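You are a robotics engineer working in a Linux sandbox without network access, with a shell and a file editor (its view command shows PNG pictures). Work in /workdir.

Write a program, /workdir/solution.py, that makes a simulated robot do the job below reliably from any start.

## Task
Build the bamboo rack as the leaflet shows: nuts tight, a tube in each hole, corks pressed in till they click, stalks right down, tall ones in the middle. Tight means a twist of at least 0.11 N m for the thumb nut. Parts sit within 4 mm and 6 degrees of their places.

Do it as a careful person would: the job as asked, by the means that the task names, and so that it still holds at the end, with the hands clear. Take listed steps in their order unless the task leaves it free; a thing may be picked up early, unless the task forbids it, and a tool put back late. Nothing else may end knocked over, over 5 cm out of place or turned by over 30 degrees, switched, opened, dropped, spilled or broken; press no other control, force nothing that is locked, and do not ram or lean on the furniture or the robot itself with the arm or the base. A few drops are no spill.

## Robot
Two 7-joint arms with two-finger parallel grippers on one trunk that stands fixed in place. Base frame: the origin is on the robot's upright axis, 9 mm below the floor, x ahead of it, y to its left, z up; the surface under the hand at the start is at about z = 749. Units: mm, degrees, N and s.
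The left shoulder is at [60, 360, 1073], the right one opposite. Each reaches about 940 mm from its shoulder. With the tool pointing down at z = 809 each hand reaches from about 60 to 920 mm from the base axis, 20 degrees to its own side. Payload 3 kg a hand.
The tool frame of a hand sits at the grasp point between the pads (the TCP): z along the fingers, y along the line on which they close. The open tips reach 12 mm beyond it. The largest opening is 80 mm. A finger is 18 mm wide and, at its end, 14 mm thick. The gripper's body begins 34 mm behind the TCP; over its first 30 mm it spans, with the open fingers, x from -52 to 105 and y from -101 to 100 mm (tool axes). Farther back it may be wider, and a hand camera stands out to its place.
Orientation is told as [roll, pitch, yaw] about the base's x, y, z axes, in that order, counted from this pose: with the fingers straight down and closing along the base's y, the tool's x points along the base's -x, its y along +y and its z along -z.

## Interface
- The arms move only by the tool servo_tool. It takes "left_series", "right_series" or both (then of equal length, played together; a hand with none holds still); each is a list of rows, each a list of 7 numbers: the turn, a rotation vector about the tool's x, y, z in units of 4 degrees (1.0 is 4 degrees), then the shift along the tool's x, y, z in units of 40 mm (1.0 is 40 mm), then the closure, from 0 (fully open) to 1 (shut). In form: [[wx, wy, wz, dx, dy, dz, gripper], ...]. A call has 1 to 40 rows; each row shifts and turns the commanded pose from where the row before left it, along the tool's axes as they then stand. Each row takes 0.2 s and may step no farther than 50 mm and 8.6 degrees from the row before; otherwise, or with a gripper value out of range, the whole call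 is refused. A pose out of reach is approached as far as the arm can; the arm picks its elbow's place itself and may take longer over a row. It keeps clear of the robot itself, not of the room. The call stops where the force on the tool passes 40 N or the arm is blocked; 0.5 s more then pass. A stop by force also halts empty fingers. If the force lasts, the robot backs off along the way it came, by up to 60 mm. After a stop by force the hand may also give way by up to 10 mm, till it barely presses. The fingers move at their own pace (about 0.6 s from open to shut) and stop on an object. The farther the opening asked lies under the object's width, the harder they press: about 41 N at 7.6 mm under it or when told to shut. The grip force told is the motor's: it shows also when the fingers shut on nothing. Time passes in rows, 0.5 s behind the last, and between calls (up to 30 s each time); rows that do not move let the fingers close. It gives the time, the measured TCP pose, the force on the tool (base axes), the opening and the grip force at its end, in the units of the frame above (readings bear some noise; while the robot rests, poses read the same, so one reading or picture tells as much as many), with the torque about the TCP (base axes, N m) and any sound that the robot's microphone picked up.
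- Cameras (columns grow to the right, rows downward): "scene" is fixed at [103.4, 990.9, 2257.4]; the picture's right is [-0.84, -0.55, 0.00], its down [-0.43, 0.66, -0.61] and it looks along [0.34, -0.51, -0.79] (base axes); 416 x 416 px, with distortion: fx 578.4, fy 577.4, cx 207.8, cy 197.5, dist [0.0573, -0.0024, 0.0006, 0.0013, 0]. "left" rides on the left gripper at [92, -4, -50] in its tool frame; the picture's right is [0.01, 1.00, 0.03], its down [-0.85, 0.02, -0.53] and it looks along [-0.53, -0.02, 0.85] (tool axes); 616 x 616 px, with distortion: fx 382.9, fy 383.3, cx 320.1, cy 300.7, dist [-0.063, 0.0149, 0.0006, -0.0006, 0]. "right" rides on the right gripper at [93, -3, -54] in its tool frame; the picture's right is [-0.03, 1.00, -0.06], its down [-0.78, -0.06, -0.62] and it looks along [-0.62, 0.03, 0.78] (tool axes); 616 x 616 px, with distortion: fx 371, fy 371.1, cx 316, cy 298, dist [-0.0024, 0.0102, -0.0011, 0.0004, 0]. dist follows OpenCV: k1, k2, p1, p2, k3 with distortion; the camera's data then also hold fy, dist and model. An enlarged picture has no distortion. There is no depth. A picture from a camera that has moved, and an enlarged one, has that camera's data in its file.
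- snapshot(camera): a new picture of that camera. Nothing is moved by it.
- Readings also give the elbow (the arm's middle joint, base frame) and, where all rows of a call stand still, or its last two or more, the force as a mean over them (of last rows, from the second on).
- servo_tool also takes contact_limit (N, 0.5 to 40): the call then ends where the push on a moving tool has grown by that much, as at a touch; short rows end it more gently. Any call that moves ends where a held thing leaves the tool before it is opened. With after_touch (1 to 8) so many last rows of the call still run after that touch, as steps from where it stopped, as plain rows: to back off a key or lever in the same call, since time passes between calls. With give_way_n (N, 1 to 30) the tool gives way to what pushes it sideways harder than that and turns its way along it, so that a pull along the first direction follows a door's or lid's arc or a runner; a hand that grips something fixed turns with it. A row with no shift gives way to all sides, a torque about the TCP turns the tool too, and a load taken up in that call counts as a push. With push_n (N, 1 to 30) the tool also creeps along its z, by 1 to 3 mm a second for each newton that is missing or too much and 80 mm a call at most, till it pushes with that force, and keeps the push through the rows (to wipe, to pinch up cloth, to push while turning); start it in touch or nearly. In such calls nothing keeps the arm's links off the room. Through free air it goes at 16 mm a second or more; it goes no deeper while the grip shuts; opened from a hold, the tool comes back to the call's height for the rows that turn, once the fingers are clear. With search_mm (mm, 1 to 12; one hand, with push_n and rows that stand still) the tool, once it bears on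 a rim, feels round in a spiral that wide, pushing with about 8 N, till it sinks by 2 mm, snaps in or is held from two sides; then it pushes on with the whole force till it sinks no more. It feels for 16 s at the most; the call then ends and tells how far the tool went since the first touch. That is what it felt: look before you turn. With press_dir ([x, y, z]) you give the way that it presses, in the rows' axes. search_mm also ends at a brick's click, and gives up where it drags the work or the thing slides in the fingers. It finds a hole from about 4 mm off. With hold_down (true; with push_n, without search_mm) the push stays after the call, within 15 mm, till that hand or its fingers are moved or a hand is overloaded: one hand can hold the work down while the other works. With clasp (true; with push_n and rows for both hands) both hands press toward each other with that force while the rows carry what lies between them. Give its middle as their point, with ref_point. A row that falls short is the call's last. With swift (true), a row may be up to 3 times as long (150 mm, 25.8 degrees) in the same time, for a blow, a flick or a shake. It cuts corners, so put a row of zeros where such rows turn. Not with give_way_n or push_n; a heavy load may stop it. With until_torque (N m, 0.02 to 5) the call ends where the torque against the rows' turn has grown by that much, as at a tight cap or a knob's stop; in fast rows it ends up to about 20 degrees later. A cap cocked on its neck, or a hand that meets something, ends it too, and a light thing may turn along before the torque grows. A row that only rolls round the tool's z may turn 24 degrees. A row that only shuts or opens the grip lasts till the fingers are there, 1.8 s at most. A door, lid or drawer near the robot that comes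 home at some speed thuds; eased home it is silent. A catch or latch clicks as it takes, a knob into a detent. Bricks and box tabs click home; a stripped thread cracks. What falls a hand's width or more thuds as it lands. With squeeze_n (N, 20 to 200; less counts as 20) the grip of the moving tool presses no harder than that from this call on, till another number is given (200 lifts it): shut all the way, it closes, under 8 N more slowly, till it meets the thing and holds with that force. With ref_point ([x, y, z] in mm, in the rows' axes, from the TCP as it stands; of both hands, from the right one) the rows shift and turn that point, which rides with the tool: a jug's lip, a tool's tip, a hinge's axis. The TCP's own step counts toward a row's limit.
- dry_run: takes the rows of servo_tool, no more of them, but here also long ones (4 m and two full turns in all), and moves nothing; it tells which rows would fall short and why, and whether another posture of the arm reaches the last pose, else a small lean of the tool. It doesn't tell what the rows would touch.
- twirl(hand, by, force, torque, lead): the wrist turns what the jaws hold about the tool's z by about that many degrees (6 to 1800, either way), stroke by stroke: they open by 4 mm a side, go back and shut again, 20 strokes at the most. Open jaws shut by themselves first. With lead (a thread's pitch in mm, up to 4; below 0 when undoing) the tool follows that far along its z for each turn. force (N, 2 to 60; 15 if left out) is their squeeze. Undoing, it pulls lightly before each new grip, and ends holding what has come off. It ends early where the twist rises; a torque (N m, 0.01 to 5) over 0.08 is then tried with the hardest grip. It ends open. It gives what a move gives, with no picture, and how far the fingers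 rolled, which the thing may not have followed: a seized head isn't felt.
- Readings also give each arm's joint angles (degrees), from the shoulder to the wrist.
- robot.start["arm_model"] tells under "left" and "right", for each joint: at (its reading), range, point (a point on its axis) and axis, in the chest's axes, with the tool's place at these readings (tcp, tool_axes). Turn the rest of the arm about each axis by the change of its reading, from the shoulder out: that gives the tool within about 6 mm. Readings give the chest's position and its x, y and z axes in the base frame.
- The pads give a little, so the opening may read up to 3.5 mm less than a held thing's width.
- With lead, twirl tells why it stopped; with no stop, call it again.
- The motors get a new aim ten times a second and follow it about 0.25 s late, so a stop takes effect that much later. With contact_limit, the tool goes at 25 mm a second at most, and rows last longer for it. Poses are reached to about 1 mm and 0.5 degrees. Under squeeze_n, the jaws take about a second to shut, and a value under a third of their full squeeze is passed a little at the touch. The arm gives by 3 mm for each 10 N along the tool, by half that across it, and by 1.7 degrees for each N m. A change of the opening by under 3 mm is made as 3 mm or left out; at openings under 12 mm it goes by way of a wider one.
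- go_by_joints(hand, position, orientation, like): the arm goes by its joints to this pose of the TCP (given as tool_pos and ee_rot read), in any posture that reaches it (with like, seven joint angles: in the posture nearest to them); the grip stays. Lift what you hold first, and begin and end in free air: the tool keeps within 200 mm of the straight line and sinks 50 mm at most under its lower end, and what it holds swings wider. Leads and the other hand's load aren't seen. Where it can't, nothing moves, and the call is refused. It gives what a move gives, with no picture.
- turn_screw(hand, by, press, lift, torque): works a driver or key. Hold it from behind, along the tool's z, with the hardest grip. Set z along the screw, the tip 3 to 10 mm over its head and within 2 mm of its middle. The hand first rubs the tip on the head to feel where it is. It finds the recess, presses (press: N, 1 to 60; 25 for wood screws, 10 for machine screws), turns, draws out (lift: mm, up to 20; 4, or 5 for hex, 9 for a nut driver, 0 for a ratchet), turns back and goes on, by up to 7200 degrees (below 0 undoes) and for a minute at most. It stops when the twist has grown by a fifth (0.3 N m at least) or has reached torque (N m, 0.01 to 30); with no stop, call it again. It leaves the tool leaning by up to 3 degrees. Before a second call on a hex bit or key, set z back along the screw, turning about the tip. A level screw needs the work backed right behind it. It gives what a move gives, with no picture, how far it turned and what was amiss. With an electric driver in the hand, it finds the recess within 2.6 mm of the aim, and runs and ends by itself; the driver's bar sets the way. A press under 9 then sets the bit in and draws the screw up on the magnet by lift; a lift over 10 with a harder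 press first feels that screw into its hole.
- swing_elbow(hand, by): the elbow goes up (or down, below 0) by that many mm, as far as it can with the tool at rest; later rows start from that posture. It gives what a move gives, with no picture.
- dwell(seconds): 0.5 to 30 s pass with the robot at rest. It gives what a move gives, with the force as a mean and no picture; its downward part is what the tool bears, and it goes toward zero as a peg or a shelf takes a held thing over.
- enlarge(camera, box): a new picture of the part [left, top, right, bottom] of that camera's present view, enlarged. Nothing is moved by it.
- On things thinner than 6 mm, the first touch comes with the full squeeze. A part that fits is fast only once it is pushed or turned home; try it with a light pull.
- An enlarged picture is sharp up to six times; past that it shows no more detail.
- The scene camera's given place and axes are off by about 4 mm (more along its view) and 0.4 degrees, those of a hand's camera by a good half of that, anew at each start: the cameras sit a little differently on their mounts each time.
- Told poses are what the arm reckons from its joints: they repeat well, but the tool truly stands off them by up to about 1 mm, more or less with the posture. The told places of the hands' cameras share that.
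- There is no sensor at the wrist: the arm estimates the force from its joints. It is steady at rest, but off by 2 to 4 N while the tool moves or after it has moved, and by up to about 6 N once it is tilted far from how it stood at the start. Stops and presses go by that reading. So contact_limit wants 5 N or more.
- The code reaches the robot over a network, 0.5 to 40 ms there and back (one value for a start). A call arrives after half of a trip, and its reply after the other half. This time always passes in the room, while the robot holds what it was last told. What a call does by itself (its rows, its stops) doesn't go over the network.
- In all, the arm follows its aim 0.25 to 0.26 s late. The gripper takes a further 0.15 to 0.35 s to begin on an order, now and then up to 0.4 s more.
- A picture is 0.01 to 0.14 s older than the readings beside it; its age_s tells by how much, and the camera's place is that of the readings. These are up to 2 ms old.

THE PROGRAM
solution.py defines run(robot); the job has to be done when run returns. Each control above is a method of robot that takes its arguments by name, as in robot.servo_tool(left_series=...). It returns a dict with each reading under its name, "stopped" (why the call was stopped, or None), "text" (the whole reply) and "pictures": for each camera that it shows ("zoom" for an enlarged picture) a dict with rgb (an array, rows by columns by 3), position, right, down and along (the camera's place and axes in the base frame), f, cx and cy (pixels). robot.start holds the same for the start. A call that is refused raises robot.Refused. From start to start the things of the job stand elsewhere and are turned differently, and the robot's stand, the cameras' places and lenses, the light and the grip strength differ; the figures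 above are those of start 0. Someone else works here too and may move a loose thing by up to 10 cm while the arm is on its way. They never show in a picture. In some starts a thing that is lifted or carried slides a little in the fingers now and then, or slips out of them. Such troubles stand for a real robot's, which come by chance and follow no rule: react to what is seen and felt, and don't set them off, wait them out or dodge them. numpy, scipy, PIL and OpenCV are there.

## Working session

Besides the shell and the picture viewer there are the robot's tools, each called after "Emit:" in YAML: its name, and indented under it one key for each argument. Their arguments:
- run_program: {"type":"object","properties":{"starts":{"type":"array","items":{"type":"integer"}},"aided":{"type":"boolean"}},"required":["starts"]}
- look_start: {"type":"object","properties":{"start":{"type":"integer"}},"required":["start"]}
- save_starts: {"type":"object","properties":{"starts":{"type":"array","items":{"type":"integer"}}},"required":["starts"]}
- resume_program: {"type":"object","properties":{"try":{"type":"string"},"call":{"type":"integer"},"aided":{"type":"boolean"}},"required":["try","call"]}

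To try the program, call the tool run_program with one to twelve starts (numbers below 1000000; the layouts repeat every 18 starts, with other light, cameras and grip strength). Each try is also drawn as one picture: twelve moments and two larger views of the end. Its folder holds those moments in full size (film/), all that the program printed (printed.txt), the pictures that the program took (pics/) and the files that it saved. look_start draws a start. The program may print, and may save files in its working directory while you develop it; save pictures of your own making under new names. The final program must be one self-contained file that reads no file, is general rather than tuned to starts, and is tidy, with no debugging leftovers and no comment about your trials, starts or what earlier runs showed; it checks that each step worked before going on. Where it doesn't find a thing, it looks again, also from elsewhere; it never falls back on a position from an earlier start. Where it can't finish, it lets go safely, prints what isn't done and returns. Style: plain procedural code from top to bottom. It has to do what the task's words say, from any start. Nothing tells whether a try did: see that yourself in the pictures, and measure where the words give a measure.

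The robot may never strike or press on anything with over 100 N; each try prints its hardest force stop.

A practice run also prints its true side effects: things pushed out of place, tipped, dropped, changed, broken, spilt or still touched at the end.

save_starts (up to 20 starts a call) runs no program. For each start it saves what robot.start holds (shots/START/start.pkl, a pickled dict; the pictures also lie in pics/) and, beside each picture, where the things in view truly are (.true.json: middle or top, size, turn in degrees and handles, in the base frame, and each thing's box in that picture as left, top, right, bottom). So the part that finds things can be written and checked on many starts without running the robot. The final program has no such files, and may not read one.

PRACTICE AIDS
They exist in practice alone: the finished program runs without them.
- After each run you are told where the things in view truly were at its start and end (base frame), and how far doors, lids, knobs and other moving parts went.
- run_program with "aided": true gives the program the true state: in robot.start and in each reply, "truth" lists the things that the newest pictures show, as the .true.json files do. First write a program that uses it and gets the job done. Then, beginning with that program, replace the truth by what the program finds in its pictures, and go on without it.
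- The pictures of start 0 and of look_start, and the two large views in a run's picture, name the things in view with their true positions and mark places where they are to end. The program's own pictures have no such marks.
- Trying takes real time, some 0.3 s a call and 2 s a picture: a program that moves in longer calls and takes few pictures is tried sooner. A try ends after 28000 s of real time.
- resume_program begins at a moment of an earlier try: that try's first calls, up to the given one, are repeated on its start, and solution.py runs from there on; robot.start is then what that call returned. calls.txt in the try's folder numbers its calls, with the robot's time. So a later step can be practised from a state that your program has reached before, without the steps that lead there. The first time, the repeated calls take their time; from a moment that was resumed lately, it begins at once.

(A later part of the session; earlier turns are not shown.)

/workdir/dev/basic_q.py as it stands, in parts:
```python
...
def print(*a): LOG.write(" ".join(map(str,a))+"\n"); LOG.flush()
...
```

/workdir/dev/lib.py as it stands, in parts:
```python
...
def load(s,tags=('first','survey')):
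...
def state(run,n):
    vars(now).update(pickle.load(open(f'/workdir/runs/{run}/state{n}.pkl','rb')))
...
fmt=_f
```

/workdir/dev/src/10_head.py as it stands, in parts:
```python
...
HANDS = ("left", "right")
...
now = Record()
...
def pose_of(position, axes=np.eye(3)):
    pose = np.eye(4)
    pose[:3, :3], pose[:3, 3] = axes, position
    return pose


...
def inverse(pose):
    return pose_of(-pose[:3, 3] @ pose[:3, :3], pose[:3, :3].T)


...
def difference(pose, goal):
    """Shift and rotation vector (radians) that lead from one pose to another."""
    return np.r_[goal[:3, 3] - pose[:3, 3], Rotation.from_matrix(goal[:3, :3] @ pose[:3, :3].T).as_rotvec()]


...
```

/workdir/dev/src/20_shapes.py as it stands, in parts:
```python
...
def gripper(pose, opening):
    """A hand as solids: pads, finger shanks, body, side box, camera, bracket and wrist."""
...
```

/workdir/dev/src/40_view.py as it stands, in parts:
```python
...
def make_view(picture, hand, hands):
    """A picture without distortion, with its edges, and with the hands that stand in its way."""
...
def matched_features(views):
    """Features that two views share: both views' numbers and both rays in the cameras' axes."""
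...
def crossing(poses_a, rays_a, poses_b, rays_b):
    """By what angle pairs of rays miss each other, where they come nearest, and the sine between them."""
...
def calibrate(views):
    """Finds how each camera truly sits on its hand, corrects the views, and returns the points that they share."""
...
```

```bash
cd /workdir; cat dev/src/60_plan.py
```

```text
# ---------------------------------------------------------------- planning

def rack():
    return [now.base] + [thing(kind, now.base.pose @ pose) for (kind, _, _), pose in now.mounted.items()]


def on_base(x, z):
    return pose_of(now.scale * np.array([x, 0, z]))


def host_of(step):
    return next((other for other in now.mounted if other[0] == HOST.get(step[0]) and other[1] in (0, step[1])), None)


def entry_of(step):
    """The pose of a part whose foot is just meeting the rack."""
    host = host_of(step)
    offset = now.mounted[host] @ inverse(on_base(*host[1:])) if host else np.eye(4)
    return now.base.pose @ offset @ on_base(step[1], ENTRY[step[0]])


def mouths(step):
    """The points at which a part first meets the rack."""
    return to_world(entry_of(step), [[now.scale * x, 0, 0] for x in (RODS if step[0] == "rail" else (0,))])


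def all_but(*bodies):
    return [body for body in (*now.scenery, *now.parts, *rack()) if all(body is not other for other in bodies)]


def obstacles(*without):
    return [with_leaves(body) for body in all_but(*without)] + now.rests


def load_of(hand):
    return now.held if now.held and now.held.hand == hand else None


def held_part():
    return thing(now.held.kind, tool(now.held.hand) @ now.held.pose)


def arm_bodies(hand, pose, angles):
    _, _, _, elbow, wrist, _, _ = kinematics(hand, angles[None])[1][0]
    forearm = make_body("hand", pose_of(wrist, turn_onto(UP, unit(elbow - wrist))), [(True, 0, 0, 75, 75, -60, 440)])
    return [gripper(pose, opening(hand)), forearm]


@cache
def hand_skin():
    """Points on the shut hand, the gap that each needs, and the way in which it moves as the jaws open."""
    solids = gripper(np.eye(4), 0.01).solids
    parts = [(surface(solids[:2], 3.5), 1.0, 0.5), (surface(solids[2:6], 5), 2.0, 0.5), (surface(solids[6:], 12), 7.0, 0)]
    return (np.vstack([points for points, _, _ in parts]), np.concatenate([np.full(len(points), gap) for points, gap, _ in parts]),
            np.vstack([np.sign(points) * Y_AXIS * share for points, _, share in parts]))


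def arm_skin(hand, pose, angles, width, load=None):
    """Points on a hand, its forearm and what it holds, and the gap that each needs."""
    points, gaps, opens = hand_skin()
    _, _, _, elbow, wrist, _, _ = kinematics(hand, angles[None])[1][0]
    held = to_world(load.pose, surface(with_leaves(thing(load.kind, load.pose)).solids, 8)) if load else np.zeros((0, 3))
    points = to_world(pose, np.vstack([points + width * opens, held]))
    return np.vstack([points, np.linspace(wrist, elbow, 6)]), np.r_[gaps, np.zeros(len(held)), np.full(6, 80)]


def rooms_from(points, gaps, bodies, enough):
    """By how much the points clear each body, beyond the gaps that they need; at most what is enough."""
    rooms = np.array(np.broadcast_to(enough, len(bodies)), float)
    if bodies:
        middles = np.array([body.pose[:3, 3] + body.ball[0] * body.pose[:3, 2] for body in bodies])
        radii = np.array([body.ball[1] for body in bodies]) + np.maximum(rooms, 0)
        near = cdist(middles, points) < radii[:, None] + gaps
        for k in np.flatnonzero(near.any(1)):
            rooms[k] = min(rooms[k], (distance_to(bodies[k], points[near[k]]) - gaps[near[k]]).min())
    return rooms


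def clearance(points, gaps, bodies, enough):
    return rooms_from(points, gaps, bodies, enough).min(initial=enough)


def grips(kind):
    """The ways to hold a thing: the tool's pose in the thing's frame, the width between the pads, and a cost."""
    def grip(pad_middle, lean, width, cost):
        axes = tool_axes(0, lean, 0)
        return Record(pose=pose_of(pad_middle - PAD_AHEAD * axes[:, 2], axes), lean=lean, width=width, cost=cost)

    def extent(lean):
        return PAD_HALF * (abs(np.cos(np.radians(lean))) + abs(np.sin(np.radians(lean))))

    size, width = now.scale, 2 * thing(kind, np.eye(4)).solids[0][4]
    if kind == "base":
        return [grip([x * size, side * 26.2 * size, POCKET_FLOOR * size + 1.5 + extent(lean)], lean, 29.5 * size, abs(x) / 10 + abs(lean) / 4)
                for x, side, lean in product(HOLES, (-1, 1), (0, -10, 10))]
    if kind == "rail":
        return [grip([x, 0, 4.2], lean, width, abs(x) / 12 + abs(lean) / 10) for x, lean in product(span(50, 12.5), (0, -12, 12))]
    ways = []
    for lean in (*span(90, 15), -110, 110, -135, 135):
        if kind in ("nut", "cork"):
            heights = [extent(lean) + (2.5 if kind == "nut" else 9.5) if abs(lean) <= 90 else length_of(kind) - extent(lean) - 1.5]
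        else:
            heights = size * np.array(GRIP_HEIGHTS[kind])
        shallow = extent(lean) - min(width / 2 - 1.2, 5)
        for (rank, height), out in product(enumerate(heights), (0, shallow / 2, shallow) if abs(lean) >= 45 else (0,)):
            way = grip([np.sign(lean) * out, 0, height], lean, width, rank + out / 5 + abs(lean) / (12 if kind in PROUD else 90) + 0.7 * (lean % 90 > 0))
            points, gaps, _ = hand_skin()
            if distance_to(with_leaves(thing(kind, np.eye(4))), to_world(way.pose, points[gaps > 2])).min() > 2:
                ways.append(way)
    return ways


def same_poses(body):
    """The poses in which a body would look just as it does."""
    if body.kind in ("base", "rail"):
        return np.array([body.pose @ pose_of(0, turn(UP, spin)) for spin in ((0,) if body.kind == "base" else (0, 180))])
    pose = body.pose @ pose_of(0, turn(UP, heading(body.pose[2 if tilt(body.pose) > 5 else 0, :3])))
    ends = [pose, pose @ pose_of(UP * length_of("sleeve"), turn(Y_AXIS, 180))] if body.kind == "sleeve" else [pose]
    return np.array([end @ pose_of(0, turn(UP, spin)) for end in ends for spin in range(0, 360, 10)])


def crowding(hand, pose, angles, width, bodies):
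    """The cost of working with open jaws at a pose, coming along the tool and leaving upward; and how far to open."""
    mats = [body for body in bodies if body.kind == "mat"]
    bodies = [body for body in bodies if body.kind != "mat"]
    weights = np.array([0.02 if body.kind == "base" else 0.1 for body in bodies])
    best = np.inf, 0
    for play, cost in ((14, 0), (9, 0.7), (5, 2.5)):
        points, gaps = arm_skin(hand, pose, angles, width + play)
        heights = points[:, 2] - gaps + 0.8 - now.table
        low = points[heights < MAT * now.scale] * [1, 1, 0] + UP * (now.table + 3)
        beside = min([distance_to(mat, low).min(initial=6) for mat in mats], default=6)
        if cost < best[0] and heights.min() > 0 and beside > 0.3 and width + play < 80:
            rooms = np.full(len(bodies), 8.0)
            for back, up in SWEEP:
                if rooms.min() > 0:
                    rooms = rooms_from(points - back * pose[:3, 2] + up * UP, gaps, bodies, rooms)
            if rooms.min() > 0:
                best = min(best, (cost + weights @ (8 - rooms) ** 2 + 0.15 * (6 - beside) ** 2, width + play))
    return best


def stances(hand, body, ways):
    """For each way to hold a body: the tool's poses all round it, with the arm's posture and its cost.

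    A thing that lies may also be taken askew, as it swings into line when the jaws close.
    """
    found = []
    for swing in (0, -20, 20, -40, 40) if getattr(body, "may_swing", False) else (0,):
        poses = same_poses(body)[None] @ np.array([way.pose for way in ways])[:, None]
        poses[..., :3, :3] = turn(UP, swing) @ poses[..., :3, :3]
        angles, costs = (values.reshape(*poses.shape[:2], -1) for values in postures(hand, poses))
        costs = (costs[..., 0] + abs(angles[..., 6]) / 120 + abs(angles[..., 4]) / 150 + 6 * abs(poses[..., 2, 1])
                 + 3 * np.maximum(0, SIDE[hand] * poses[..., 1, 2])
                 + np.linalg.norm(body.pose[:3, 3] - shoulder(hand)) / 100 + abs(swing) / 5 + getattr(body, "cost", 0))
        slant = np.radians(abs(swing))
        found += [Record(hand=hand, body=body, way=way, poses=poses[k], angles=angles[k], costs=costs[k], best=None,
                         width=way.width / np.cos(slant) + 25 * np.tan(slant))
                  for k, way in enumerate(ways) if np.isfinite(costs[k]).any()]
    return found


def easiest(stance, around):
    """The easiest of a stance's poses among the bodies around it."""
    if stance.best is None:
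        stance.best = Record(cost=np.inf)
        for k in np.argsort(stance.costs):
            if stance.costs[k] < stance.best.cost - 0.5:
                cost, width = crowding(stance.hand, stance.poses[k], stance.angles[k], stance.width, around)
                if stance.costs[k] + cost < stance.best.cost:
                    stance.best = Record(cost=stance.costs[k] + cost, pose=stance.poses[k], width=width, body=stance.body)
    return stance.best


def plan_transfer(parts, targets, ways, gone=(), dearest=60, onward=None):
    """The easiest way to take one of the parts to one of the targets in one grip, or None.

    onward gives the further cost of getting on from a target.
    """
    options, best = [], None
    for hand in HANDS:
        picks = [stance for part in parts for stance in stances(hand, part, ways)]
        if len(targets) > 6:
            picks = [pick for pick in picks if easiest(pick, obstacles(pick.body, *gone)).cost < dearest]
        usable = [way for way in ways if any(pick.way is way for pick in picks)]
        puts = [stance for target in targets if usable for stance in stances(hand, target, usable)]
        options += [(pick.way.cost + pick.costs.min() + put.costs.min(), pick, put)
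                    for pick, put in product(picks, puts) if pick.way is put.way]
    for least, pick, put in sorted(options, key=lambda option: option[0]):
        limit, around = dearest - getattr(put.body, "onward", 0), [pick.body, *gone]
        if least > limit - 0.5:
            continue
        cost = pick.way.cost + easiest(pick, obstacles(*around)).cost
        if cost + put.costs.min() < limit and cost + easiest(put, obstacles(*around)).cost < limit:
            if onward and not hasattr(put.body, "onward"):
                put.body.onward = onward(put.body)
            cost += put.best.cost + getattr(put.body, "onward", 0)
            if cost < dearest:
                dearest, best = cost, Record(hand=pick.hand, grip=pick.way, pick=pick.best, put=put.best, cost=cost)
    return best


def floor_room(points, *without):
    """How far places lie from everything that stands on the table, from the mats' rims and from the table's edge."""
    places = points.reshape(-1, 3) * [1, 1, 0]
    room = to_local(now.table_edge, places)[:, 0] + 10
    for body in obstacles(*without):
        if body.kind == "mat":
            rim = (abs(to_local(body.pose, places)[:, :2]) - body.solids[0][3:5]).max(1)
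            room = np.minimum(room, 5 * abs(rim) - 60)
        else:
            room = np.minimum(room, distance_to(body, places + UP * (now.table + 15)))
    return room.reshape(points.shape[:-1])


def free_spots(part):
    """The part, upright and lying as far as it can rest like that, at free places that suit one arm or both."""
    places = grid(np.arange(440, 800, 20), now.middle + span(400, 20), [0])
    left, right = (np.maximum(0, abs(np.hypot(*(places - shoulder(hand)).T[:2]) - 600) - 60) / 30 for hand in HANDS)
    skin, spots = surface(with_leaves(part).solids, 40) - UP * length_of(part.kind) / 2, []
    for lean in (87,) if part.kind in STEM else (0,) if part.kind == "rail" else (0, 90):
        for yaw in range(0, 360, 30) if lean or part.kind == "rail" else (0,):
            axes = turn(UP, yaw) @ turn(Y_AXIS, lean)
            room = floor_room(places[:, None] + skin @ axes.T, part).min(1)
            costs = np.where(room > 15, np.maximum(0, 60 - room) / 10 + lean / 15, np.inf)
            for k in {(costs + strain).argmin() for strain in (left + right, left + right / 10, right + left / 10)}:
                foot = places[k] - axes[:, 2] * [1, 1, 0] * length_of(part.kind) / 2
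                spot = pose_of(foot + UP * (support_at(places[k]) + (lean > 0) * part.solids[0][3]), axes)
                spots.append(Record(**vars(thing(part.kind, spot)), cost=costs[k] + (left[k] + right[k]) / 3))
    return [spot for spot in spots if np.isfinite(spot.cost)]


def rack_strain(pose):
    """How badly the base would stand for the arms; infinite if neither can turn a nut on one of its rods."""
    rods = to_world(pose, [[x * now.scale, 0, 0] for x in RODS])
    left, right = (np.linalg.norm((rods - shoulder(hand))[:, :2], axis=1) for hand in HANDS)
    farthest = np.minimum(left, right).max()
    strain = np.clip((right.max() - 745) / 12, 0, 4) + np.clip((left.max() - 780) / 20, 0, 4) + max(0, farthest - 745) / 12
    brink = max(0, 100 - to_local(now.table_edge, rods)[:, 0].min()) / 30
    return strain + brink if farthest < 775 else np.inf


def plan_base():
    """The way to slide the base to where the arms reach all of it, or None if it is best left where it is."""
    start, skin, options = now.base.pose, surface(now.base.solids[:1], 12), []
    for x, y, yaw in grid(np.arange(-240, 20, 15), span(150, 15), span(90, 10)):
        step = np.array([x, y, 0, 0, 0, np.radians(yaw)])
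        options.append((rack_strain(advanced(start, step)) + 1.5 + hypot(x, y) / 80 + abs(yaw) / 50, step))
    around, targets = [body for body in obstacles(now.base) if all(body.kind != kind for kind, _, _ in now.mounted)], []
    for cost, step in sorted(options, key=lambda option: option[0]):
        if cost >= rack_strain(start) or len(targets) == 6:
            break
        swept = np.vstack([to_world(advanced(start, share * step), skin) for share in np.linspace(0, 1, 9)[1:]])
        gaps = np.repeat(np.linspace(2, 14, 8), len(skin))
        if to_local(now.table_edge, swept)[:, 0].min() > 0 and clearance(swept, gaps, around, 0) >= 0:
            swept = [body for x in RODS for body in in_twirl((advanced(start, step) @ on_base(x, 0))[:3, 3])]
            targets.append(Record(**vars(thing("base", advanced(start, step))), cost=cost + 3 * len(swept)))
    return plan_transfer([now.base], targets, grips("base"))


def plan_mounting(parts, seats, gone=()):
    """The easiest way to take one of the parts straight to one of the seats, or None."""
    best = None
    for kind in dict.fromkeys(seat.kind for seat in seats):
        ways = [way for way in grips(kind) if abs(way.lean) <= 90]
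        of_kind = ([body for body in bodies if body.kind == kind] for bodies in (parts, seats))
        best = plan_transfer(*of_kind, ways, gone, best.cost if best else 60) or best
    return best


def plan_relay(parts, seats, gone=()):
    """The way to set one of the parts down where it can be taken better, or None."""
    def onward(spot):
        plan = plan_mounting([spot], seats, [part, *gone])
        if plan:
            return max(0, plan.cost - 26) / 2
        return 15 if tilt(spot.pose) > 5 and plan_transfer([spot], upright, ways, [part, *gone]) else np.inf

    for part in parts:
        spots, ways = free_spots(part), grips(part.kind)
        upright = [spot for spot in spots if tilt(spot.pose) < 5]
        if plan := plan_transfer([part], spots, ways, gone, 100, onward if seats else None):
            return plan
    return None


def plan_step(seats):
    """What to do next toward filling the seats: mount a part, set one down elsewhere first, or clear the way to one."""
    parts = [part for part in now.parts if any(part.kind == seat.kind for seat in seats)]
    swept = [body for seat in seats if seat.kind == "nut" for body in in_twirl(seat.pose[:3, 3]) if body.kind in STEM]
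    if swept and (plan := plan_relay(swept, [])):
        return plan
    for askew in (False, True):
        for part in parts:
            part.may_swing = askew and part.kind in GRIP_HEIGHTS and abs(tilt(part.pose) - 90) < 20
        chosen = [part for part in parts if part.may_swing == askew]
        plan = plan_mounting(chosen, seats) or plan_relay(chosen, seats)
        if plan:
            return plan
    for part, other in sorted(product(parts, now.parts), key=lambda pair: distance_to(pair[0], axis_points(pair[1])).min()):
        if other is not part and distance_to(part, axis_points(other)).min() < 130:
            plan = (plan_mounting([part], seats, [other]) or plan_relay([part], seats, [other])) and plan_relay([other], [])
            if plan:
                return plan
    raise Setback(f"no {seats[0].kind} can be taken")


def open_seats():
    """The parts of the leaflet's present step that are still to be mounted, each in its place, from left to right."""
    steps = [step for step in STEPS if step not in now.mounted]
    seats = [Record(**vars(thing(kind, now.base.pose @ on_base(x, z + PROUD.get(kind, 0)))), step=(kind, x, z))
             for kind, x, z in steps if z == steps[0][2]]
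    seats.sort(key=lambda seat: -seat.pose[1, 3])
    for rank, seat in enumerate(seats):
        seat.cost = 4 * rank
    return seats


def ladder(hand, pose, angles, heights):
    """Poses above a pose at each of the heights, drawn in where the arm needs that, and their postures."""
    inward = unit((shoulder(hand) - pose[:3, 3]) * [1, 1, 0])
    rises, slants = np.maximum(0, heights - pose[2, 3]), np.linspace(0, 0.4, 6)
    poses = np.array([shifted(pose, rise * UP + slant * max(0, rise - 60) * inward) for rise, slant in product(rises, slants)])
    angles, awkward = solve(hand, poses, angles)
    chosen = (np.minimum(awkward, 20).reshape(len(rises), -1) + 4 * slants).argmin(1) + len(slants) * np.arange(len(rises))
    return list(zip(poses[chosen], angles[chosen]))


def arc(hand, start, end):
    """Poses and postures, a row apart, as the joints turn from one pose and posture to another without the tool sagging."""
    shares = np.linspace(0, 1, 121)[:, None]
    angles = start[1] + shares * (end[1] - start[1])
    poses = kinematics(hand, angles)[0]
    misfits = difference(poses[0], start[0]) * (1 - shares) + difference(poses[-1], end[0]) * shares
    poses[:, 2, 3] = np.maximum(poses[:, 2, 3], np.linspace(poses[0, 2, 3], poses[-1, 2, 3], len(poses)))
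    steps = np.diff(poses, axis=0)
    effort = np.maximum(np.linalg.norm(steps[:, :3, 3], axis=1), 212 * np.linalg.norm(steps[:, :3, :3], axis=(1, 2)))
    marks = np.linspace(0, effort.sum(), int(effort.sum() / 36) + 1, endpoint=False)
    knots = np.r_[np.searchsorted(np.r_[0, effort.cumsum()], marks), len(steps)]
    angles = solve(hand, poses[knots], angles[knots])[0]
    return list(zip(map(advanced, kinematics(hand, angles)[0], misfits[knots]), angles))


def route(hand, goal, width):
    """Poses and postures on the lowest way to a goal that keeps well clear of everything: up and across, then down."""
    start, load = tool(hand), load_of(hand)
    (posture,), (awkward,) = postures(hand, goal)
    if np.isinf(awkward):
        raise Setback("a place is out of reach")
    around = obstacles() + [make_body("table", pose_of(UP * now.table), [(False, 0, 0, 2000, 2000, -100, 0)])]
    lowest = min(start[2, 3], goal[2, 3])
    heights = np.arange(lowest, max(lowest + 1, now.table + 480), 25)
    up, down = ladder(hand, start, joints(hand), heights), ladder(hand, goal, posture, heights)
    tried = []
    for level in range(len(heights)):
        across = arc(hand, up[level], down[level])
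        margins = [min(22, 14 * k, 14 * (len(across) - 1 - k)) for k in range(len(across))]
        lack = max([margin - clearance(*arm_skin(hand, pose, angles, width, load), around, margin)
                    for (pose, angles), margin in zip(across, margins) if margin], default=0)
        tried.append((lack, level, across))
        if lack <= 0:
            break
    lack, level, across = min(tried)
    note("route", lack, level, len(across)) if lack > 0 else None
    climb, descent = ([rung for rung in rungs[1:level + 1] if rung[0][2, 3] > end[2, 3]] for rungs, end in ((up, start), (down, goal)))
    return climb + across[1:], descent[-2::-1] + [(goal, posture)]


def plan_put(targets):
    """The easiest way to bring the held part to one of the targets as it lies in the fingers, or None."""
    grip = Record(pose=inverse(now.held.pose), width=now.held.width + 2)
    puts = [easiest(stance, obstacles()) for target in targets if target.kind == now.held.kind
            for stance in stances(now.held.hand, target, [grip])]
    return min([put for put in puts if put.cost < np.inf], key=lambda put: put.cost, default=None)


def in_twirl(rod):
    """The things that a hand would sweep as it twirls a nut on the rod."""
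    disc = make_body("hand", pose_of([*rod[:2], now.table]), [(True, 0, 0, 130, 130, 115, 400)])
    return [body for body in (*now.scenery, *now.parts) if body.kind in ("leaflet", *STEM)
            and distance_to(disc, to_world(body.pose, surface(with_leaves(body).solids, 15))).min() < 0]


def view_pose(hand, point, azimuth, elevation, distance):
    """The tool's pose from which its camera looks at a point."""
    direction = turn(UP, azimuth) @ turn(Y_AXIS, elevation)[:, 0]
    axes = tool_axes(0, elevation - 60, azimuth)
    return pose_of(point - distance * direction - axes @ now.camera[hand][:3, 3], axes)


def drawn_in(hand, pose):
    """The nearest pose toward the shoulder that the arm reaches with ease."""
    inward = unit((shoulder(hand) - pose[:3, 3]) * [1, 1, 0])
    poses = [shifted(pose, way * inward) for way in range(0, 400, 10)]
    return poses[np.argmin(np.maximum(postures(hand, poses)[1], 1) + np.arange(len(poses)) / 20)]
```

```bash
cd /workdir; cat dev/lib.py dev/debug.py dev/build.py dev/ed.py; ls dev; ls runs/026_start43 | head -40; ls runs/026_start43/pics | head -50; head -c 3000 runs/026_start43/log.txt
```

```text
import glob,pickle,os,sys,time,json
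os.environ.setdefault('OMP_NUM_THREADS','1'); os.environ.setdefault('OPENBLAS_NUM_THREADS','1')
for _f in sorted(glob.glob('/workdir/dev/src/*.py')): exec(compile(open(_f).read(),_f,'exec'))
np.set_printoptions(precision=2,suppress=True,linewidth=170)
NAMES={'rack base':'base','brass sleeve':'sleeve','tube rail':'rail','glass tube':'tube','short bamboo stalk':'short stalk','tall bamboo stalk':'tall stalk','thumb nut':'nut','cork':'cork'}
def load(s,tags=('first','survey')):
    A=pickle.load(open(f'/workdir/data/{s}/pics.pkl','rb'))
    now.scale=1.0; now.camera_error={h:np.eye(4) for h in HANDS}
    def hands(p):
        if 'read' not in p: return [gripper(pose_of(*p['tool']),80)]
        return [gripper(pose_of(p['read'][h+'_tool_pos'],tool_axes(*p['read'][h+'_ee_rot'])),80) for h in HANDS]
    V=[make_view(p,p['cam'],hands(p)) for p in A if p['tag'] in ('first','survey')]
    f=f'/workdir/data/{s}/cal2.pkl'
    if os.path.exists(f):
        poses,now.camera_error,pts=pickle.load(open(f,'rb'))
        for v,p in zip(V,poses): v.pose=p
    else:
        pts=calibrate(V); pickle.dump(([v.pose for v in V],now.camera_error,pts),open(f,'wb'))
    if 'geo' in tags: V=[make_view(p,p['cam'],hands(p)) for p in A if p['tag']=='geo' and 'box' in p]
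    T=[dict(t,kind=NAMES[t['name']]) for t in A[0]['truth']]
    return V,pts,T
def draw(view,bodies,k=1,col=(255,0,255),spacing=None,im=None):
    if im is None: im=cv2.resize(view.rgb,None,fx=k,fy=k,interpolation=cv2.INTER_CUBIC)
    for b in bodies:
        sp=spacing or max(.5,5*pixel_size(view,b.pose[:3,3])/k)
        P,_=shown_edges(view,[b],sp,[o for o in bodies if o is not b])
        for u in project(view,P): cv2.circle(im,(int(((u[0]+.5)*k-.5)*8),int(((u[1]+.5)*k-.5)*8)),5,col,-1,cv2.LINE_AA,3)
    return im
def sheet(ims,cols,size=None,out='/workdir/view/m.png',tags=None):
    c=[]
    for i,im in enumerate(ims):
        im=np.ascontiguousarray(im[::-1,::-1])
        if size: im=cv2.resize(im,(size,size),interpolation=cv2.INTER_AREA)
        if tags: cv2.putText(im,str(tags[i]),(4,16),0,.5,(255,0,0),2)
        c.append(im)
    while len(c)%cols: c.append(0*c[0])
    cv2.imwrite(out,np.vstack([np.hstack(c[i:i+cols]) for i in range(0,len(c),cols)])[...,::-1])
def cmp(found,T):
    out=[]
    for b in found:
        m=middle_of(b); c=[t for t in T if t['kind']==b.kind]
        t=min(c,key=lambda t:np.linalg.norm(np.array(t['centre'])-m)) if c else None
        e=np.linalg.norm(np.array(t['centre'])-m) if t else 99
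        out.append('%s%.2f/%s%s'%(b.kind[0] if 'stalk' in b.kind else '',b.score,'%.1f'%e if e<20 else '?' if b.kind=='cork' else 'XXX',' t%d'%tilt(b.pose) if tilt(b.pose)>3 else ''))
    return ', '.join(out)
def fixed(s):
    V,pts,T=load(s); f=f'/workdir/data/{s}/fixed.pkl'; c=np.array(T[0]['centre'],float)
    if not os.path.exists(f):
        base=find_boards('base',V,c,(100,100),[T[0]['foot_top_z'][0]],True)[0]; now.scale=base.scale; now.table=base.pose[2,3]
        L=c+[0,290,0];R=c+[0,-290,0]; L[0]=R[0]=730
        rail=find_boards('rail',V,L,(200,200),[now.table+18],True)[0]; now.scale=rail.scale
        sc=find_mat('tube holder',V,L)+find_mat('stalk holder',V,R)
        pickle.dump((now.scale,now.table,[(b.kind,b.pose) for b in [base,rail]+sc]),open(f,'wb'))
    now.scale,now.table,B=pickle.load(open(f,'rb')); B=[thing(*b) for b in B]; now.base=B[0]; B+=find_leaflet(pts,V); now.scenery=B[2:]
    return V,pts,T,B,np.array([730,c[1],0])
exec(open('/workdir/dev/debug.py').read().split('def note')[0].replace('open("log.txt", "w")','None'))
def note(*a): print(*[_f(x) for x in a])
def show(*a): pass
def checkpoint(*a): pass
def state(run,n):
    vars(now).update(pickle.load(open(f'/workdir/runs/{run}/state{n}.pkl','rb')))
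def shot(run,n):
    d=pickle.load(open(f'/workdir/runs/{run}/d{n:03d}.pkl','rb')); vars(now).update(d['state']); V=[]
    for v in d['views']:
        w=make_view(dict(rgb=cv2.imdecode(v['jpg'],1),f=v['f'],cx=v['centre'][0],cy=v['centre'][1],right=X_AXIS,down=Y_AXIS,along=UP,position=UP),v['hand'],v['hands']); w.pose=v['pose']; V.append(w)
    return V,d['bodies']
COL={'base':(150,90,40),'rail':(190,110,70),'sleeve':(220,170,0),'nut':(255,0,0),'tube':(0,170,200),'cork':(200,0,200),'short stalk':(0,200,0),'tall stalk':(0,110,0),'mat':(215,215,225),'leaflet':(170,170,170),'hand':(0,0,255)}
def topview(extra=(),k=0.7,title=''):
    y0=now.scenery[0].pose[1,3]-290; im=np.full((int(620*k),int(1000*k),3),255,np.uint8)
    px=lambda P:np.int32(np.c_[(y0+500-P[:,1])*k,(1040-P[:,0])*k])
    for b in sorted(obstacles(),key=lambda b:b.kind!='mat')+list(extra):
        for s in b.solids:
            h=cv2.convexHull(px(to_world(b.pose,surface([s],5)))); c=COL.get(b.kind,(90,90,90))
            if b.kind in('hand','leaflet') or 'holder' in b.kind or any(b is e for e in extra): cv2.polylines(im,[h],True,c,1)
            else: cv2.fillPoly(im,[h],c)
    a=np.radians(np.arange(-80,80,2))
    for h in HANDS: cv2.polylines(im,[px(shoulder(h)[:2]+790*np.c_[np.cos(a),np.sin(a)])],False,(255,150,150),1)
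    cv2.polylines(im,[px(to_world(now.table_edge,[[0,-700,0],[0,700,0]]))],False,(0,0,0),1)
    cv2.putText(im,str(title),(4,20),0,.7,(0,0,0),2); return im[::-1,::-1]
fmt=_f

# ================= development aids (not part of the final program)
import pickle, time, traceback, os
_LOG = open("log.txt", "w"); _T0 = time.time(); _N = [0, 0]
def _f(v):
    if isinstance(v, np.ndarray) and v.shape == (4, 4):
        e = Rotation.from_matrix(v[:3, :3]).as_matrix()
        return "<%s z%s x%s>" % (_f(v[:3, 3]), _f(np.round(e[:, 2], 2) + 0), int(heading(e[:, 0])))
    if isinstance(v, (list, tuple, np.ndarray)): return "[" + " ".join(_f(x) for x in v) + "]"
    if isinstance(v, (float, np.floating)): return ("%.2f" % v if abs(v) < 10 else "%.1f" % v).rstrip("0").rstrip(".")
    return str(v)
def note(*a):
    _LOG.write("%4d %5.0f #%d " % (time.time() - _T0, getattr(now, "read", {}).get("time_s", 0), _N[0]) + " ".join(_f(x) for x in a) + "\n"); _LOG.flush()
def show(tag, views, bodies):
    ims = []
    for view in views:
        im = view.rgb.copy()
        for b in bodies:
            P, _ = shown_edges(view, [b], max(.5, 6 * pixel_size(view, b.pose[:3, 3])), [o for o in bodies if o is not b])
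            for u in project(view, P): cv2.circle(im, (int(u[0] * 8), int(u[1] * 8)), 5, (255, 0, 255), -1, cv2.LINE_AA, 3)
        ims.append(im[::-1, ::-1])
    _N[1] += 1
    cv2.imwrite("d%03d_%s.jpg" % (_N[1], tag), np.hstack(ims)[..., ::-1]); note("pic", _N[1], tag)
    if KEEP: pickle.dump(dict(scale=now.scale, views=[dict(jpg=cv2.imencode(".jpg", v.rgb, [1, 97, cv2.IMWRITE_JPEG_SAMPLING_FACTOR, cv2.IMWRITE_JPEG_SAMPLING_FACTOR_444])[1], pose=v.pose, f=v.f, centre=v.centre, hand=v.hand, hands=v.hands) for v in views], bodies=bodies, state=_state()), open("d%03d.pkl" % _N[1], "wb"))
def _state():
    s = {k: v for k, v in vars(now).items() if k != "robot"}
    s["read"] = {k: v for k, v in s["read"].items() if k != "pictures"}
    s["lens"] = {h: Record(f=v.f, centre=v.centre, size=v.size, pose=v.pose) for h, v in s["lens"].items()}
    return s
class _Stop(BaseException): pass
def checkpoint(*a):
    note("=====", *a); pickle.dump(_state(), open("state%d.pkl" % _N[0], "wb"))
    if STOP is not None and len(now.mounted) >= STOP: raise _Stop
class _Robot:
    def __init__(s, r): s.r = r; s.start = r.start; s.Refused = r.Refused
    def __getattr__(s, name):
        def f(**k):
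            try: r = getattr(s.r, name)(**k)
            except s.r.Refused as e: _N[0] += 1; note("REFUSED", name, e); raise
            _N[0] += 1
            if name not in ("snapshot", "enlarge"):
                h = k.get("hand") or ("left" if "left_series" in k else "right")
                extra = [l for l in r["text"].split("\n") if l and not l.startswith(("left_", "right_", "chest", "time_s")) and "joints allow" not in l and "stops so far" not in l]
                _LOG.write("     %5.0f #%d . %s %s %s %s -> %s F%s w%s %s\n" % (r.get("time_s", 0), _N[0], name[:5], h[0], len(k.get(h + "_series", [])), _f([(a, b) for a, b in k.items() if "series" not in a and a != "hand"]), _f(r.get(h + "_tool_pos")) + " e" + _f(np.round(r[h + "_tool_pos"] - now.aim[h][:3, 3], 1)), _f(r.get(h + "_contact_force")), r.get(h + "_grip_width"), " | ".join(extra).replace("the force on the tool changed by as much as was asked; the commanded pose now lies on the row's line, as far along as the tool got", "CONTACT")))
            return r
        return f
_run = run
def run(robot):
    try:
        if RESUME:
            vars(now).update(pickle.loads(RESUME[1])); _N[0] = RESUME[0]; now.robot = _Robot(robot); now.read.update(robot.start)
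            (EXPERIMENT or build)()
        else: _run(_Robot(robot))
    except _Stop: pass
    except Exception: note(traceback.format_exc()); print("CRASH", traceback.format_exc()[-600:])
    note("END")
"""build.py [final] [stop=N] [resume=RUN:CALL] [exp=file] [keep=0]"""
import sys,glob,re
A=dict(a.split('=') if '=' in a else (a,1) for a in sys.argv[1:])
s=''.join(open(f).read() for f in sorted(glob.glob('/workdir/dev/src/*.py')))
if 'final' in A:
    s=''.join(l for l in s.splitlines(True) if not re.match(r'\s*(note|show|checkpoint)\(',l))
else:
    s+=open('/workdir/dev/debug.py').read()+f"STOP={A.get('stop')}\nKEEP={A.get('keep',1)}\nEXPERIMENT=None\n"
    if 'resume' in A:
        r,c=A['resume'].split(':'); s+=f"RESUME=({c},{open(f'/workdir/runs/{r}/state{c}.pkl','rb').read()!r})\n"
    else: s+="RESUME=None\n"
    if 'fast' in A: s+='def tighten(step): pass\n'
    if 'exp' in A: s+=open(A['exp']).read()
compile(s,'solution.py','exec'); open('/workdir/solution.py','w').write(s); print(s.count('\n'),'lines')
import glob
def sub(old,new,count=1):
    hits=[f for f in sorted(glob.glob('/workdir/dev/src/*.py')) if old in open(f).read()]
    n=sum(open(f).read().count(old) for f in hits)
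    assert n==count,(n,old)
    for f in hits:
        s=open(f).read(); open(f,'w').write(s.replace(old,new))
def fn(name,new):
    import re
    for f in sorted(glob.glob('/workdir/dev/src/*.py')):
        s=open(f).read(); m=re.search(r'^def %s\(.*?(?=^\n\n|\Z)'%name,s,re.S|re.M)
        if m:
            end=m.end()+(2 if not new.strip() else 0)
            open(f,'w').write(s[:m.start()]+(new.strip('\n')+'\n' if new.strip() else '')+s[end:]); return
    raise KeyError(name)
_e.py
at.sh
ba.py
basic.py
basic_q.py
build.py
debug.py
dm.py
ed.py
geo.py
handrect.py
lg.sh
lib.py
mont.py
sheet.py
showtruth.py
sm.py
src
t1.py
t2.py
t3.py
t4.py
t5.py
t6.py
t7.py
t8.py
tops.py
x1.py
x2.py
calls.txt
d001.pkl
d001_survey.jpg
d002.pkl
d002_pick.jpg
d003.pkl
d003_pick.jpg
d004.pkl
d004_align.jpg
d005.pkl
d005_check.jpg
d006.pkl
d006_pick.jpg
d007.pkl
d007_align.jpg
d008.pkl
d008_check.jpg
d009.pkl
d009_pick.jpg
d010.pkl
d010_align.jpg
d011.pkl
d011_check.jpg
d012.pkl
d012_pick.jpg
d013.pkl
d013_align.jpg
d014.pkl
d014_check.jpg
d015.pkl
d015_check.jpg
d016.pkl
d016_stock.jpg
d017.pkl
d017_check.jpg
d018.pkl
d018_check.jpg
d019.pkl
d019_check.jpg
d020.pkl
000_left.json
000_left.png
000_right.json
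000_right.png
000_scene.json
000_scene.png
003_left.json
003_left.png
007_right.json
007_right.png
013_right.json
013_right.png
017_right.json
017_right.png
020_right.json
020_right.png
024_right.json
024_right.png
027_right.json
027_right.png
031_right.json
031_right.png
038_left.json
038_left.png
041_left.json
041_left.png
045_left.json
045_left.png
049_left.json
049_left.png
052_left.json
052_left.png
056_left.json
056_left.png
060_left.json
060_left.png
069_left.json
069_left.png
073_left.json
073_left.png
081_left.json
081_left.png
085_zoom.json
085_zoom.png
093_left.json
093_left.png
094_zoom.json
094_zoom.png
098_left.json
098_left.png
   0     0 #0 ===== [[sleeve -112.5 21] [sleeve 112.5 21]]
         2 #1 . servo l 6 [] -> [535.4 258.2 1130.2] e[-0.1 -0.2 0.1] F[0.2 -1.6 -1.6] w79.9 
         3 #2 . servo l 4 [] -> [535.4 258 1130.1] e[-0.1 -0.4 -0] F[0.3 -0.8 0.9] w79.9 
         5 #4 . servo r 6 [] -> [538.3 -99 1125.1] e[-0.3 0.3 -0.1] F[-0.2 0.1 -1.4] w79.9 
         7 #5 . servo r 4 [] -> [538.3 -99.3 1124.8] e[-0.3 -0 -0.4] F[1 0.3 -0.6] w79.9 
         9 #7 . servo l 9 [] -> [379.3 520.4 1149.7] e[-0.7 0.4 -0.3] F[1.4 -0.8 1.3] w79.9 
        11 #8 . servo l 4 [] -> [380 519.6 1150.1] e[0 -0.4 0.1] F[0.7 0.6 0.5] w79.9 
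        13 #9 . servo r 6 [] -> [615.6 67.2 1035] e[0.7 0.3 0] F[-0.4 -0.3 -0.4] w79.9 
        14 #10 . servo r 4 [] -> [615.3 66.8 1034.6] e[0.4 -0.1 -0.4] F[0 -0.9 -0.4] w79.9 
        16 #12 . servo r 5 [] -> [670.7 -58.1 1060] e[-0.4 -0.5 0.3] F[-2.4 2.1 -0.2] w79.9 
        17 #13 . servo r 4 [] -> [670.8 -58 1059.5] e[-0.3 -0.4 -0.2] F[-0.9 2 0.2] w79.9 
        20 #15 . servo r 13 [] -> [664.8 -92 1042.3] e[0 0.3 -1] F[-0.9 -0.2 -0.1] w79.9 
        22 #16 . servo r 4 [] -> [664.7 -91.9 1043.1] e[-0.1 0.4 -0.2] F[-1.3 0.8 -0.5] w79.9 
        24 #18 . servo r 9 [] -> [567.6 -223.3 1043] e[0.6 -0.2 0.2] F[-0.6 1.2 1] w79.9 
        25 #19 . servo r 4 [] -> [566.6 -223.6 1043] e[-0.4 -0.5 0.2] F[-0.1 1.3 2] w79.9 
        28 #21 . servo r 6 [] -> [720.2 -278.1 1058.7] e[0.2 -0 -0.4] F[-0.4 1.7 -1.6] w79.9 
        29 #22 . servo r 4 [] -> [720.1 -278.1 1059] e[0.1 -0 -0.1] F[-0.2 1.2 -1.6] w79.9 
        32 #24 . servo r 14 [] -> [727.9 -353.5 1042.2] e[-0.1 0.1 -0.1] F[-0.6 1.2 -0.8] w79.9 
        34 #25 . servo r 4 [] -> [728 -353.3 1042.2] e[-0 0.3 -0.1] F[-1.6 0.6 -1.5] w79.9 
        37 #27 . servo r 13 [] -> [379.9 -519.8 1149] e[-0.1 0.2 -1] F[-0.2 0.5 0.6] w79.9 
        38 #28 . servo r 4 [] -> [379.9 -519.8 1150.3] e[-0.1 0.2 0.3] F[0.4 0.6 0.1] w79.9 
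        42 #29 . servo l 16 [] -> [612.2 62.3 1039.4] e[-0.9 -0.8 0.6] F[-0.3 0 0.9] w79.9 
        44 #30 . servo l 4 [] -> [613.3 63.1 1038.2] e[0.2 -0 -0.6] F[0.1 -1.3 0.5] w79.9 
        45 #32 . servo l 5 [] -> [713.8 160.6 1064.4] e[0.2 -0.2 -0.6] F[0.2 -0.5 -1.3] w79.9 
        47 #33 . servo l 4 [] -> [713.6 160.3 1065.1] e[-0 -0.5 0.1] F[0.4 -0.6 -0.6] w79.9 
        50 #35 . servo l 13 [] -> [666.2 222.4 1047.6] e[0.3 0.7 -0.6] F[1.1 -0.3 -0.7] w79.9 
        51 #36 . servo l 4 [] -> [665.4 221.7 1048.2] e[-0.5 -0 0] F[1.8 -1 -0.6] w79.9 
        54 #38 . servo l 9 [] -> [564.7 353.4 1047.3] e[0.1 0.3 -0.3] F[1.1 -2.2 0.2] w79.9 
        55 #39 . servo l 4 [] -> [564.9 353.2 1047.3] e[0.3 0.1 -0.3] F[0.1 -1.5 0.1] w79.9 
        57 #41 . servo l 7 [] -> [730.5 401.7 1064.8] e[0.1 0.4 0.4] F[1.1 0.6 -0.7] w79.9 
        59 #42 . servo l 4 [] -> [730.4 401.2 1064.5] e[-0 -0.1 0.1] F[1.3 0.4 -0.2] w79.9 
        62 #44 . servo l 14 [] -> [725.3 487.3 1046.9] e[-0.1 -0.3 -0.4] F[2.1 -1.1 0.1] w79.9 
        64 #45 . servo l 4 [] -> [725.3 487.2 1046.8] e[-0.1 -0.4 -0.5] F[1.7 -1.2 -
```

```bash
cd /workdir; grep -v ' \. ' runs/026_start43/log.txt | cut -c1-260 | head -70; cat runs/026_start43/pics/003_left.json; echo; cat runs/026_start43/pics/085_zoom.json; head -70 runs/026_start43/calls.txt | cut -c1-120 | grep -v servo
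```

```text
   0     0 #0 ===== [[sleeve -112.5 21] [sleeve 112.5 21]]
 171    64 #46 survey 1.03 742.5 [[leaflet <[924.7 277.1 834.1] z[0.5 0.06 0.87] x6> 0] [mat <[642 373.9 741.3] z[0 0 1] x-67> 0.62] [tube holder <[673 485.7 750.6] z[0 0 1] x112> 0.92] [tube holder <[696.8 428.7 750.8] z[0 0 1] x112> 0.84] [tube holder <[720.
 171    64 #46 pic 1 survey
 171    64 #46 ===== [[sleeve -112.5 21] [sleeve 112.5 21]]
 190    98 #49 sighted base 0.88 [-0.83 0.45 -0.15 0 0 0]
 190    98 #49 pic 2 pick
 200   111 #56 slid 0.84 [0.9 1.2 -0.36 0 0 0.26]
 200   111 #56 ===== [[sleeve -112.5 21] [sleeve 112.5 21]]
 203   111 #56 plan sleeve left lean 0 [0 0 43.5] pick <[602 251.5 794] z[0 0 -1] x160> 27.9 6.49 put <[603.3 143.7 807.3] z[0 0 -1] x160> 27.9 7.71 True
 208   118 #59 sighted sleeve 0.85 [-0.24 0.75 -0.19 0 0 -0]
 208   118 #59 pic 3 pick
 216   127 #66 watch right 34 4.39 <[554 -37.9 1007.7] z[0.12 0.45 -0.88] x-105>
 222   132 #69 measured 0.85 [0.17 0.46 0.74 -0.03 1.95 -0] rack 0.89 [0.09 -0.16 0.08 -0.02] host 0.88 
 222   132 #69 pic 4 align
 222   132 #69 error [-0.08 0.32 -11.3 -0.24 0.03 0]
 225   136 #71 inserted [0.26 -0.21 58.7 0 -0 -0]
 236   146 #73 inserted [0.46 -0.21 -0.65 0 -0 -0]
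 239   149 #77 in place [sleeve -112.5 21] 0.8 [-0.71 0.22 -0.14 0.03 0.01 -0]
 239   149 #77 pic 5 check
 239   149 #77 ===== [[sleeve 112.5 21]]
 240   149 #77 plan sleeve left lean 0 [0 0 43.5] pick <[781.7 238 786.1] z[0 0 -1] x140> 27.9 9.5 put <[658.9 -81.8 807.4] z[0 0 -1] x139> 27.9 9.17 True
 244   153 #80 sighted sleeve 0.86 [0.12 0.02 -0.28 0 0 -0]
 244   153 #80 pic 6 pick
 258   169 #89 watch right 28 4.96 <[564.3 -244.4 1007.8] z[0.23 0.41 -0.88] x-120>
 263   173 #92 measured 0.89 [0.38 0.28 0.15 0.21 1.17 0] rack 0.84 [-0.59 -0.07 -0.21 0.21] host 0.85 
 263   173 #92 pic 7 align
 263   173 #92 error [-0.69 -0.62 -10.6 0.23 0.1 -0]
 269   179 #94 inserted [-0.19 0.19 -0.03 0 0 -0]
 273   182 #98 in place [sleeve 112.5 21] 0.86 [-0.4 0.1 0.57 -0.1 -0.05 -0]
 273   182 #98 pic 8 check
 273   182 #98 ===== [[rail 0 69]]
 273   182 #98 plan rail left lean 0 [12.5 0 7.4] pick <[613.9 346.4 767.5] z[0 0 -1] x110> 57.7 7.17 put <[633.9 18.3 820.8] z[0 0 -1] x103> 57.7 7.46 True
 277   187 #101 sighted rail 0.94 [-0.14 0.68 -0.16 0 0 0]
 277   187 #101 pic 9 pick
 291   199 #108 watch right 19 7.03 <[475 -124.7 964.7] z[0.45 0.45 -0.77] x-135>
 296   202 #112 watch right 32 11.8 <[554 -254.5 992.1] z[0.17 0.62 -0.77] x-105>
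 302   205 #116 measured 0.77 [0.23 0.4 0.28 -0.09 0.03 0.15] rack 0.78 [0.08 0.28 -0.03 0.02] host 0.8 
 302   205 #116 pic 10 align
 302   205 #116 error [-0.12 -0.23 -11.8 -0.1 -0.09 0.18]
 308   210 #118 inserted [-0.31 -0.3 0.39 -0 0 -0]
 312   213 #122 in place [rail 0 69] 0.85 [-0.55 -1.35 0.68 -0.16 0.42 -0.11]
 312   213 #122 pic 11 check
 312   213 #122 ===== [[nut -112.5 77.5] [nut 112.5 77.5]]
 313   213 #122 plan nut right lean 0 [0 0 14.5] pick <[643.4 -314.8 765.5] z[0 0 -1] x180> 35 6.72 put <[603.4 144.4 842.5] z[0 0 -1] x-140> 35 7.86 True
 317   219 #125 sighted nut 0.61 [-0.9 1.1 -0.06 0 0 0]
 317   219 #125 pic 12 pick
 333   237 #134 watch left 109 7.21 <[600.3 368.9 967.4] z[0 -0.64 -0.77] x90>
 339   242 #137 measured 0.51 [-0.01 -0.05 0.03 -0.39 0.72 0] rack 0.44 [0.28 -0.31 -0.24 -0.08] host 0.56 
 339   242 #137 pic 13 align
 339   242 #137 error [-0.12 -0.26 -10.3 0.32 -0.67 -0]
 343   246 #139 inserted [0.41 0.26 0.55 0 -0 0]
 347   248 #143 in place [nut -112.5 77.5] 0.33 [0.33 -0.87 9.75 -0.72 -0.11 0.01]
 347   248 #143 pic 14 check
 347   248 #143 ===== [[nut -112.5 77.5] [nut 112.5 77.5]]
 388   306 #183 rack 0.8 <[631.5 30.2 742.1] z[0 0 1] x-76>
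 390   306 #183 in place [nut -112.5 77.5] 0.58 [-0 0.41 7.61 0.47 0.96 0]
 390   306 #183 pic 15 check
 393   306 #183 stock [[short stalk <[802.7 -215.9 751.4] z[0 -0.01 1] x0> 0.66] [tall stalk <[823 -162.5 750.8] z[0.01 -0.01 1] x0> 0.65] [short stalk <[843.2 -248.5 751.7] z[0 0.01 1] x0> 0.65] [tall stalk <[872.5 -441.9 748.8] z[0.42 0.91 0.05] x-23> 0.54] 
 393   306 #183 pic 16 stock
 393   306 #183 ===== [[nut 112.5 77.5]]
 399   316 #185 watch right 46 6.37 <[652.3 -38.6 1001.2] z[-0.12 0.45 -0.88] x-74>
 404   322 #189 in place [nut -112.5 77.5] 0.54 [-0.17 1.2 6.7 -0.06 1.01 -0.01]
 404   322 #189 pic 17 check
 479   388 #195 tracked 0.85 [-0.43 2.34 0.02]
 481   388 #197 in place [nut -112.5 77.5] 0.67 [-0.35 1.15 3.57 -0.63 -0.39 0]
 481   388 #197 pic 18 check
 562   461 #203 tracked 0.83 [-0.28 1.8 0.13]
 564   461 #205 in place [nut -112.5 77.5] 0.64 [-0.5 1.39 1.19 -1.27 0.11 -0]
 564   461 #205 pic 19 check
 627   517 #211 tracked 0.82 [-0.89 1.04 0.17]
{"position": [465.5, 310.9, 1171.1], "right": [0.6455, 0.7636, 0.0188], "down": [0.5414, -0.4748, 0.6939], "along": [0.5387, -0.4377, -0.7198], "f": 380.3, "cx": 306.2, "cy": 293.4, "fy": 381.1, "dist": [-0.0186, 0.013, 0.0006, -0.0005, 0], "model": "radial", "age_s": 0.113}
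{"position": [529.1, -135.5, 1015.6], "right": [-0.9513, 0.3074, 0.0229], "down": [0.1849, 0.5097, 0.8402], "along": [0.2466, 0.8036, -0.5417], "f": 2056.4, "cx": 240.3, "cy": 224.6, "age_s": 0.106}3 3.3 s snapshot
6 6.6 s snapshot
11 13.9 s snapshot
14 16.9 s snapshot
17 21.6 s snapshot
20 25.4 s snapshot
23 28.9 s snapshot
26 33.8 s snapshot
31 43.5 s snapshot
34 46.7 s snapshot
37 51.3 s snapshot
40 55.1 s snapshot
43 58.8 s snapshot
46 63.6 s snapshot
49 98.5 s snapshot
56 110.7 s snapshot
59 117.8 s snapshot
66 126.9 s snapshot
69 132.3 s enlarge
```

```bash
cd /workdir; ls runs/026_start43 | grep -v '^d0\|^state\|^d1'; ls runs; cat >> dev/lib.py <<'E'
def raw(run,n=14):
    "survey views of a run as the robot gave them"
    state(run,0); fs=[f for f in sorted(glob.glob(f'/workdir/runs/{run}/pics/*.png')) if '/000_' not in f and 'zoom' not in f][:n]; V=[]
    for f in fs:
        p=json.load(open(f[:-4]+'.json')); p['rgb']=cv2.imread(f)[...,::-1].copy(); h='left' if 'left' in f else 'right'
        cam=pose_of(p['position'],Rotation.from_matrix(np.c_[p["right"],p["down"],p["along"]]).as_matrix())
        V.append(make_view(p,h,[gripper(cam@inverse(now.camera[h]),80)]))
    return V
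E
cat > dev/t9.py <<'E'
from lib import *
for run in sys.argv[1:]:
    V=raw(run); i,j,a,b=matched_features(V); pts=calibrate(V)
    P=np.array([v.pose for v in V]); m,_,par=crossing(P[i],a,P[j],b); ok=(abs(m)<0.0012)&(par>0)
    print(run,len(i),ok.sum(),[(h,fmt(difference(np.eye(4),now.camera_error[h])*[1,1,1,57,57,57])) for h in HANDS])
    H=np.array([v.hand=='left' for v in V])
    for name,sel in (('LL',H[i]&H[j]),('RR',~H[i]&~H[j]),('LR',H[i]!=H[j])): print('  ',name,sel.sum(),(ok&sel).sum(),np.median(abs(m[sel&(abs(m)<.004)])))
E
cd dev; python3 t9.py 026_start43 026_start38 026_start41 024_start52
```

```text
calls.txt
film
film.png
log.txt
pics
printed.txt
solution.py
002_start1
004_start0
005_start0
006_start0
006_start2
007_start0
007_start1
007_start10
007_start11
007_start2
007_start3
007_start4
007_start5
007_start6
007_start7
007_start8
007_start9
008_start12
008_start13
008_start14
008_start15
008_start16
008_start17
009_start14
010_start14
011_start1
012_start1
013_start1
014_start1
015_start1
016_start19
017_start19
018_start19
019_start1
020_start19
021_start21
021_start24
022_start24
022_start29
023_start24
024_start38
024_start41
024_start52
025_start38
026_start38
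026_start41
026_start43
026_start43 4972 1411 [('left', '[-1.27 0.08 2.3 -0.33 -0.09 -0.36]'), ('right', '[-1.26 -3.56 0.15 0.26 0.19 -0.21]')]
   LL 1694 654 0.0003551799748177794
   RR 993 187 0.0007447639101538652
   LR 2285 570 0.0003856829809618413
026_start38 6213 1970 [('left', '[-0.71 2.69 -2.27 -0.3 0.09 -0.05]'), ('right', '[-0.28 -3.19 0.52 -0.09 0.02 0.06]')]
   LL 2193 683 0.0003576940186168377
   RR 1221 359 0.00048292940939012607
   LR 2799 928 0.0003755483530811687
026_start41 6178 2563 [('left', '[-0.09 1.42 -0.01 -0.1 -0.15 -0.24]'), ('right', '[0.83 -0.34 -0.92 -0.02 0.04 0.12]')]
   LL 2446 1108 0.00035768742314460164
   RR 1005 333 0.0004648341053944475
   LR 2727 1122 0.00032050888440619373
024_start52 5737 1639 [('left', '[1.73 -0.57 -0.15 -0.01 0.06 0.1]'), ('right', '[-0.57 -1.35 4.19 -0.1 -0 -0.13]')]
   LL 1826 576 0.00038150272451254255
   RR 1161 352 0.0005306705113159191
   LR 2750 711 0.00040185601758605026
```

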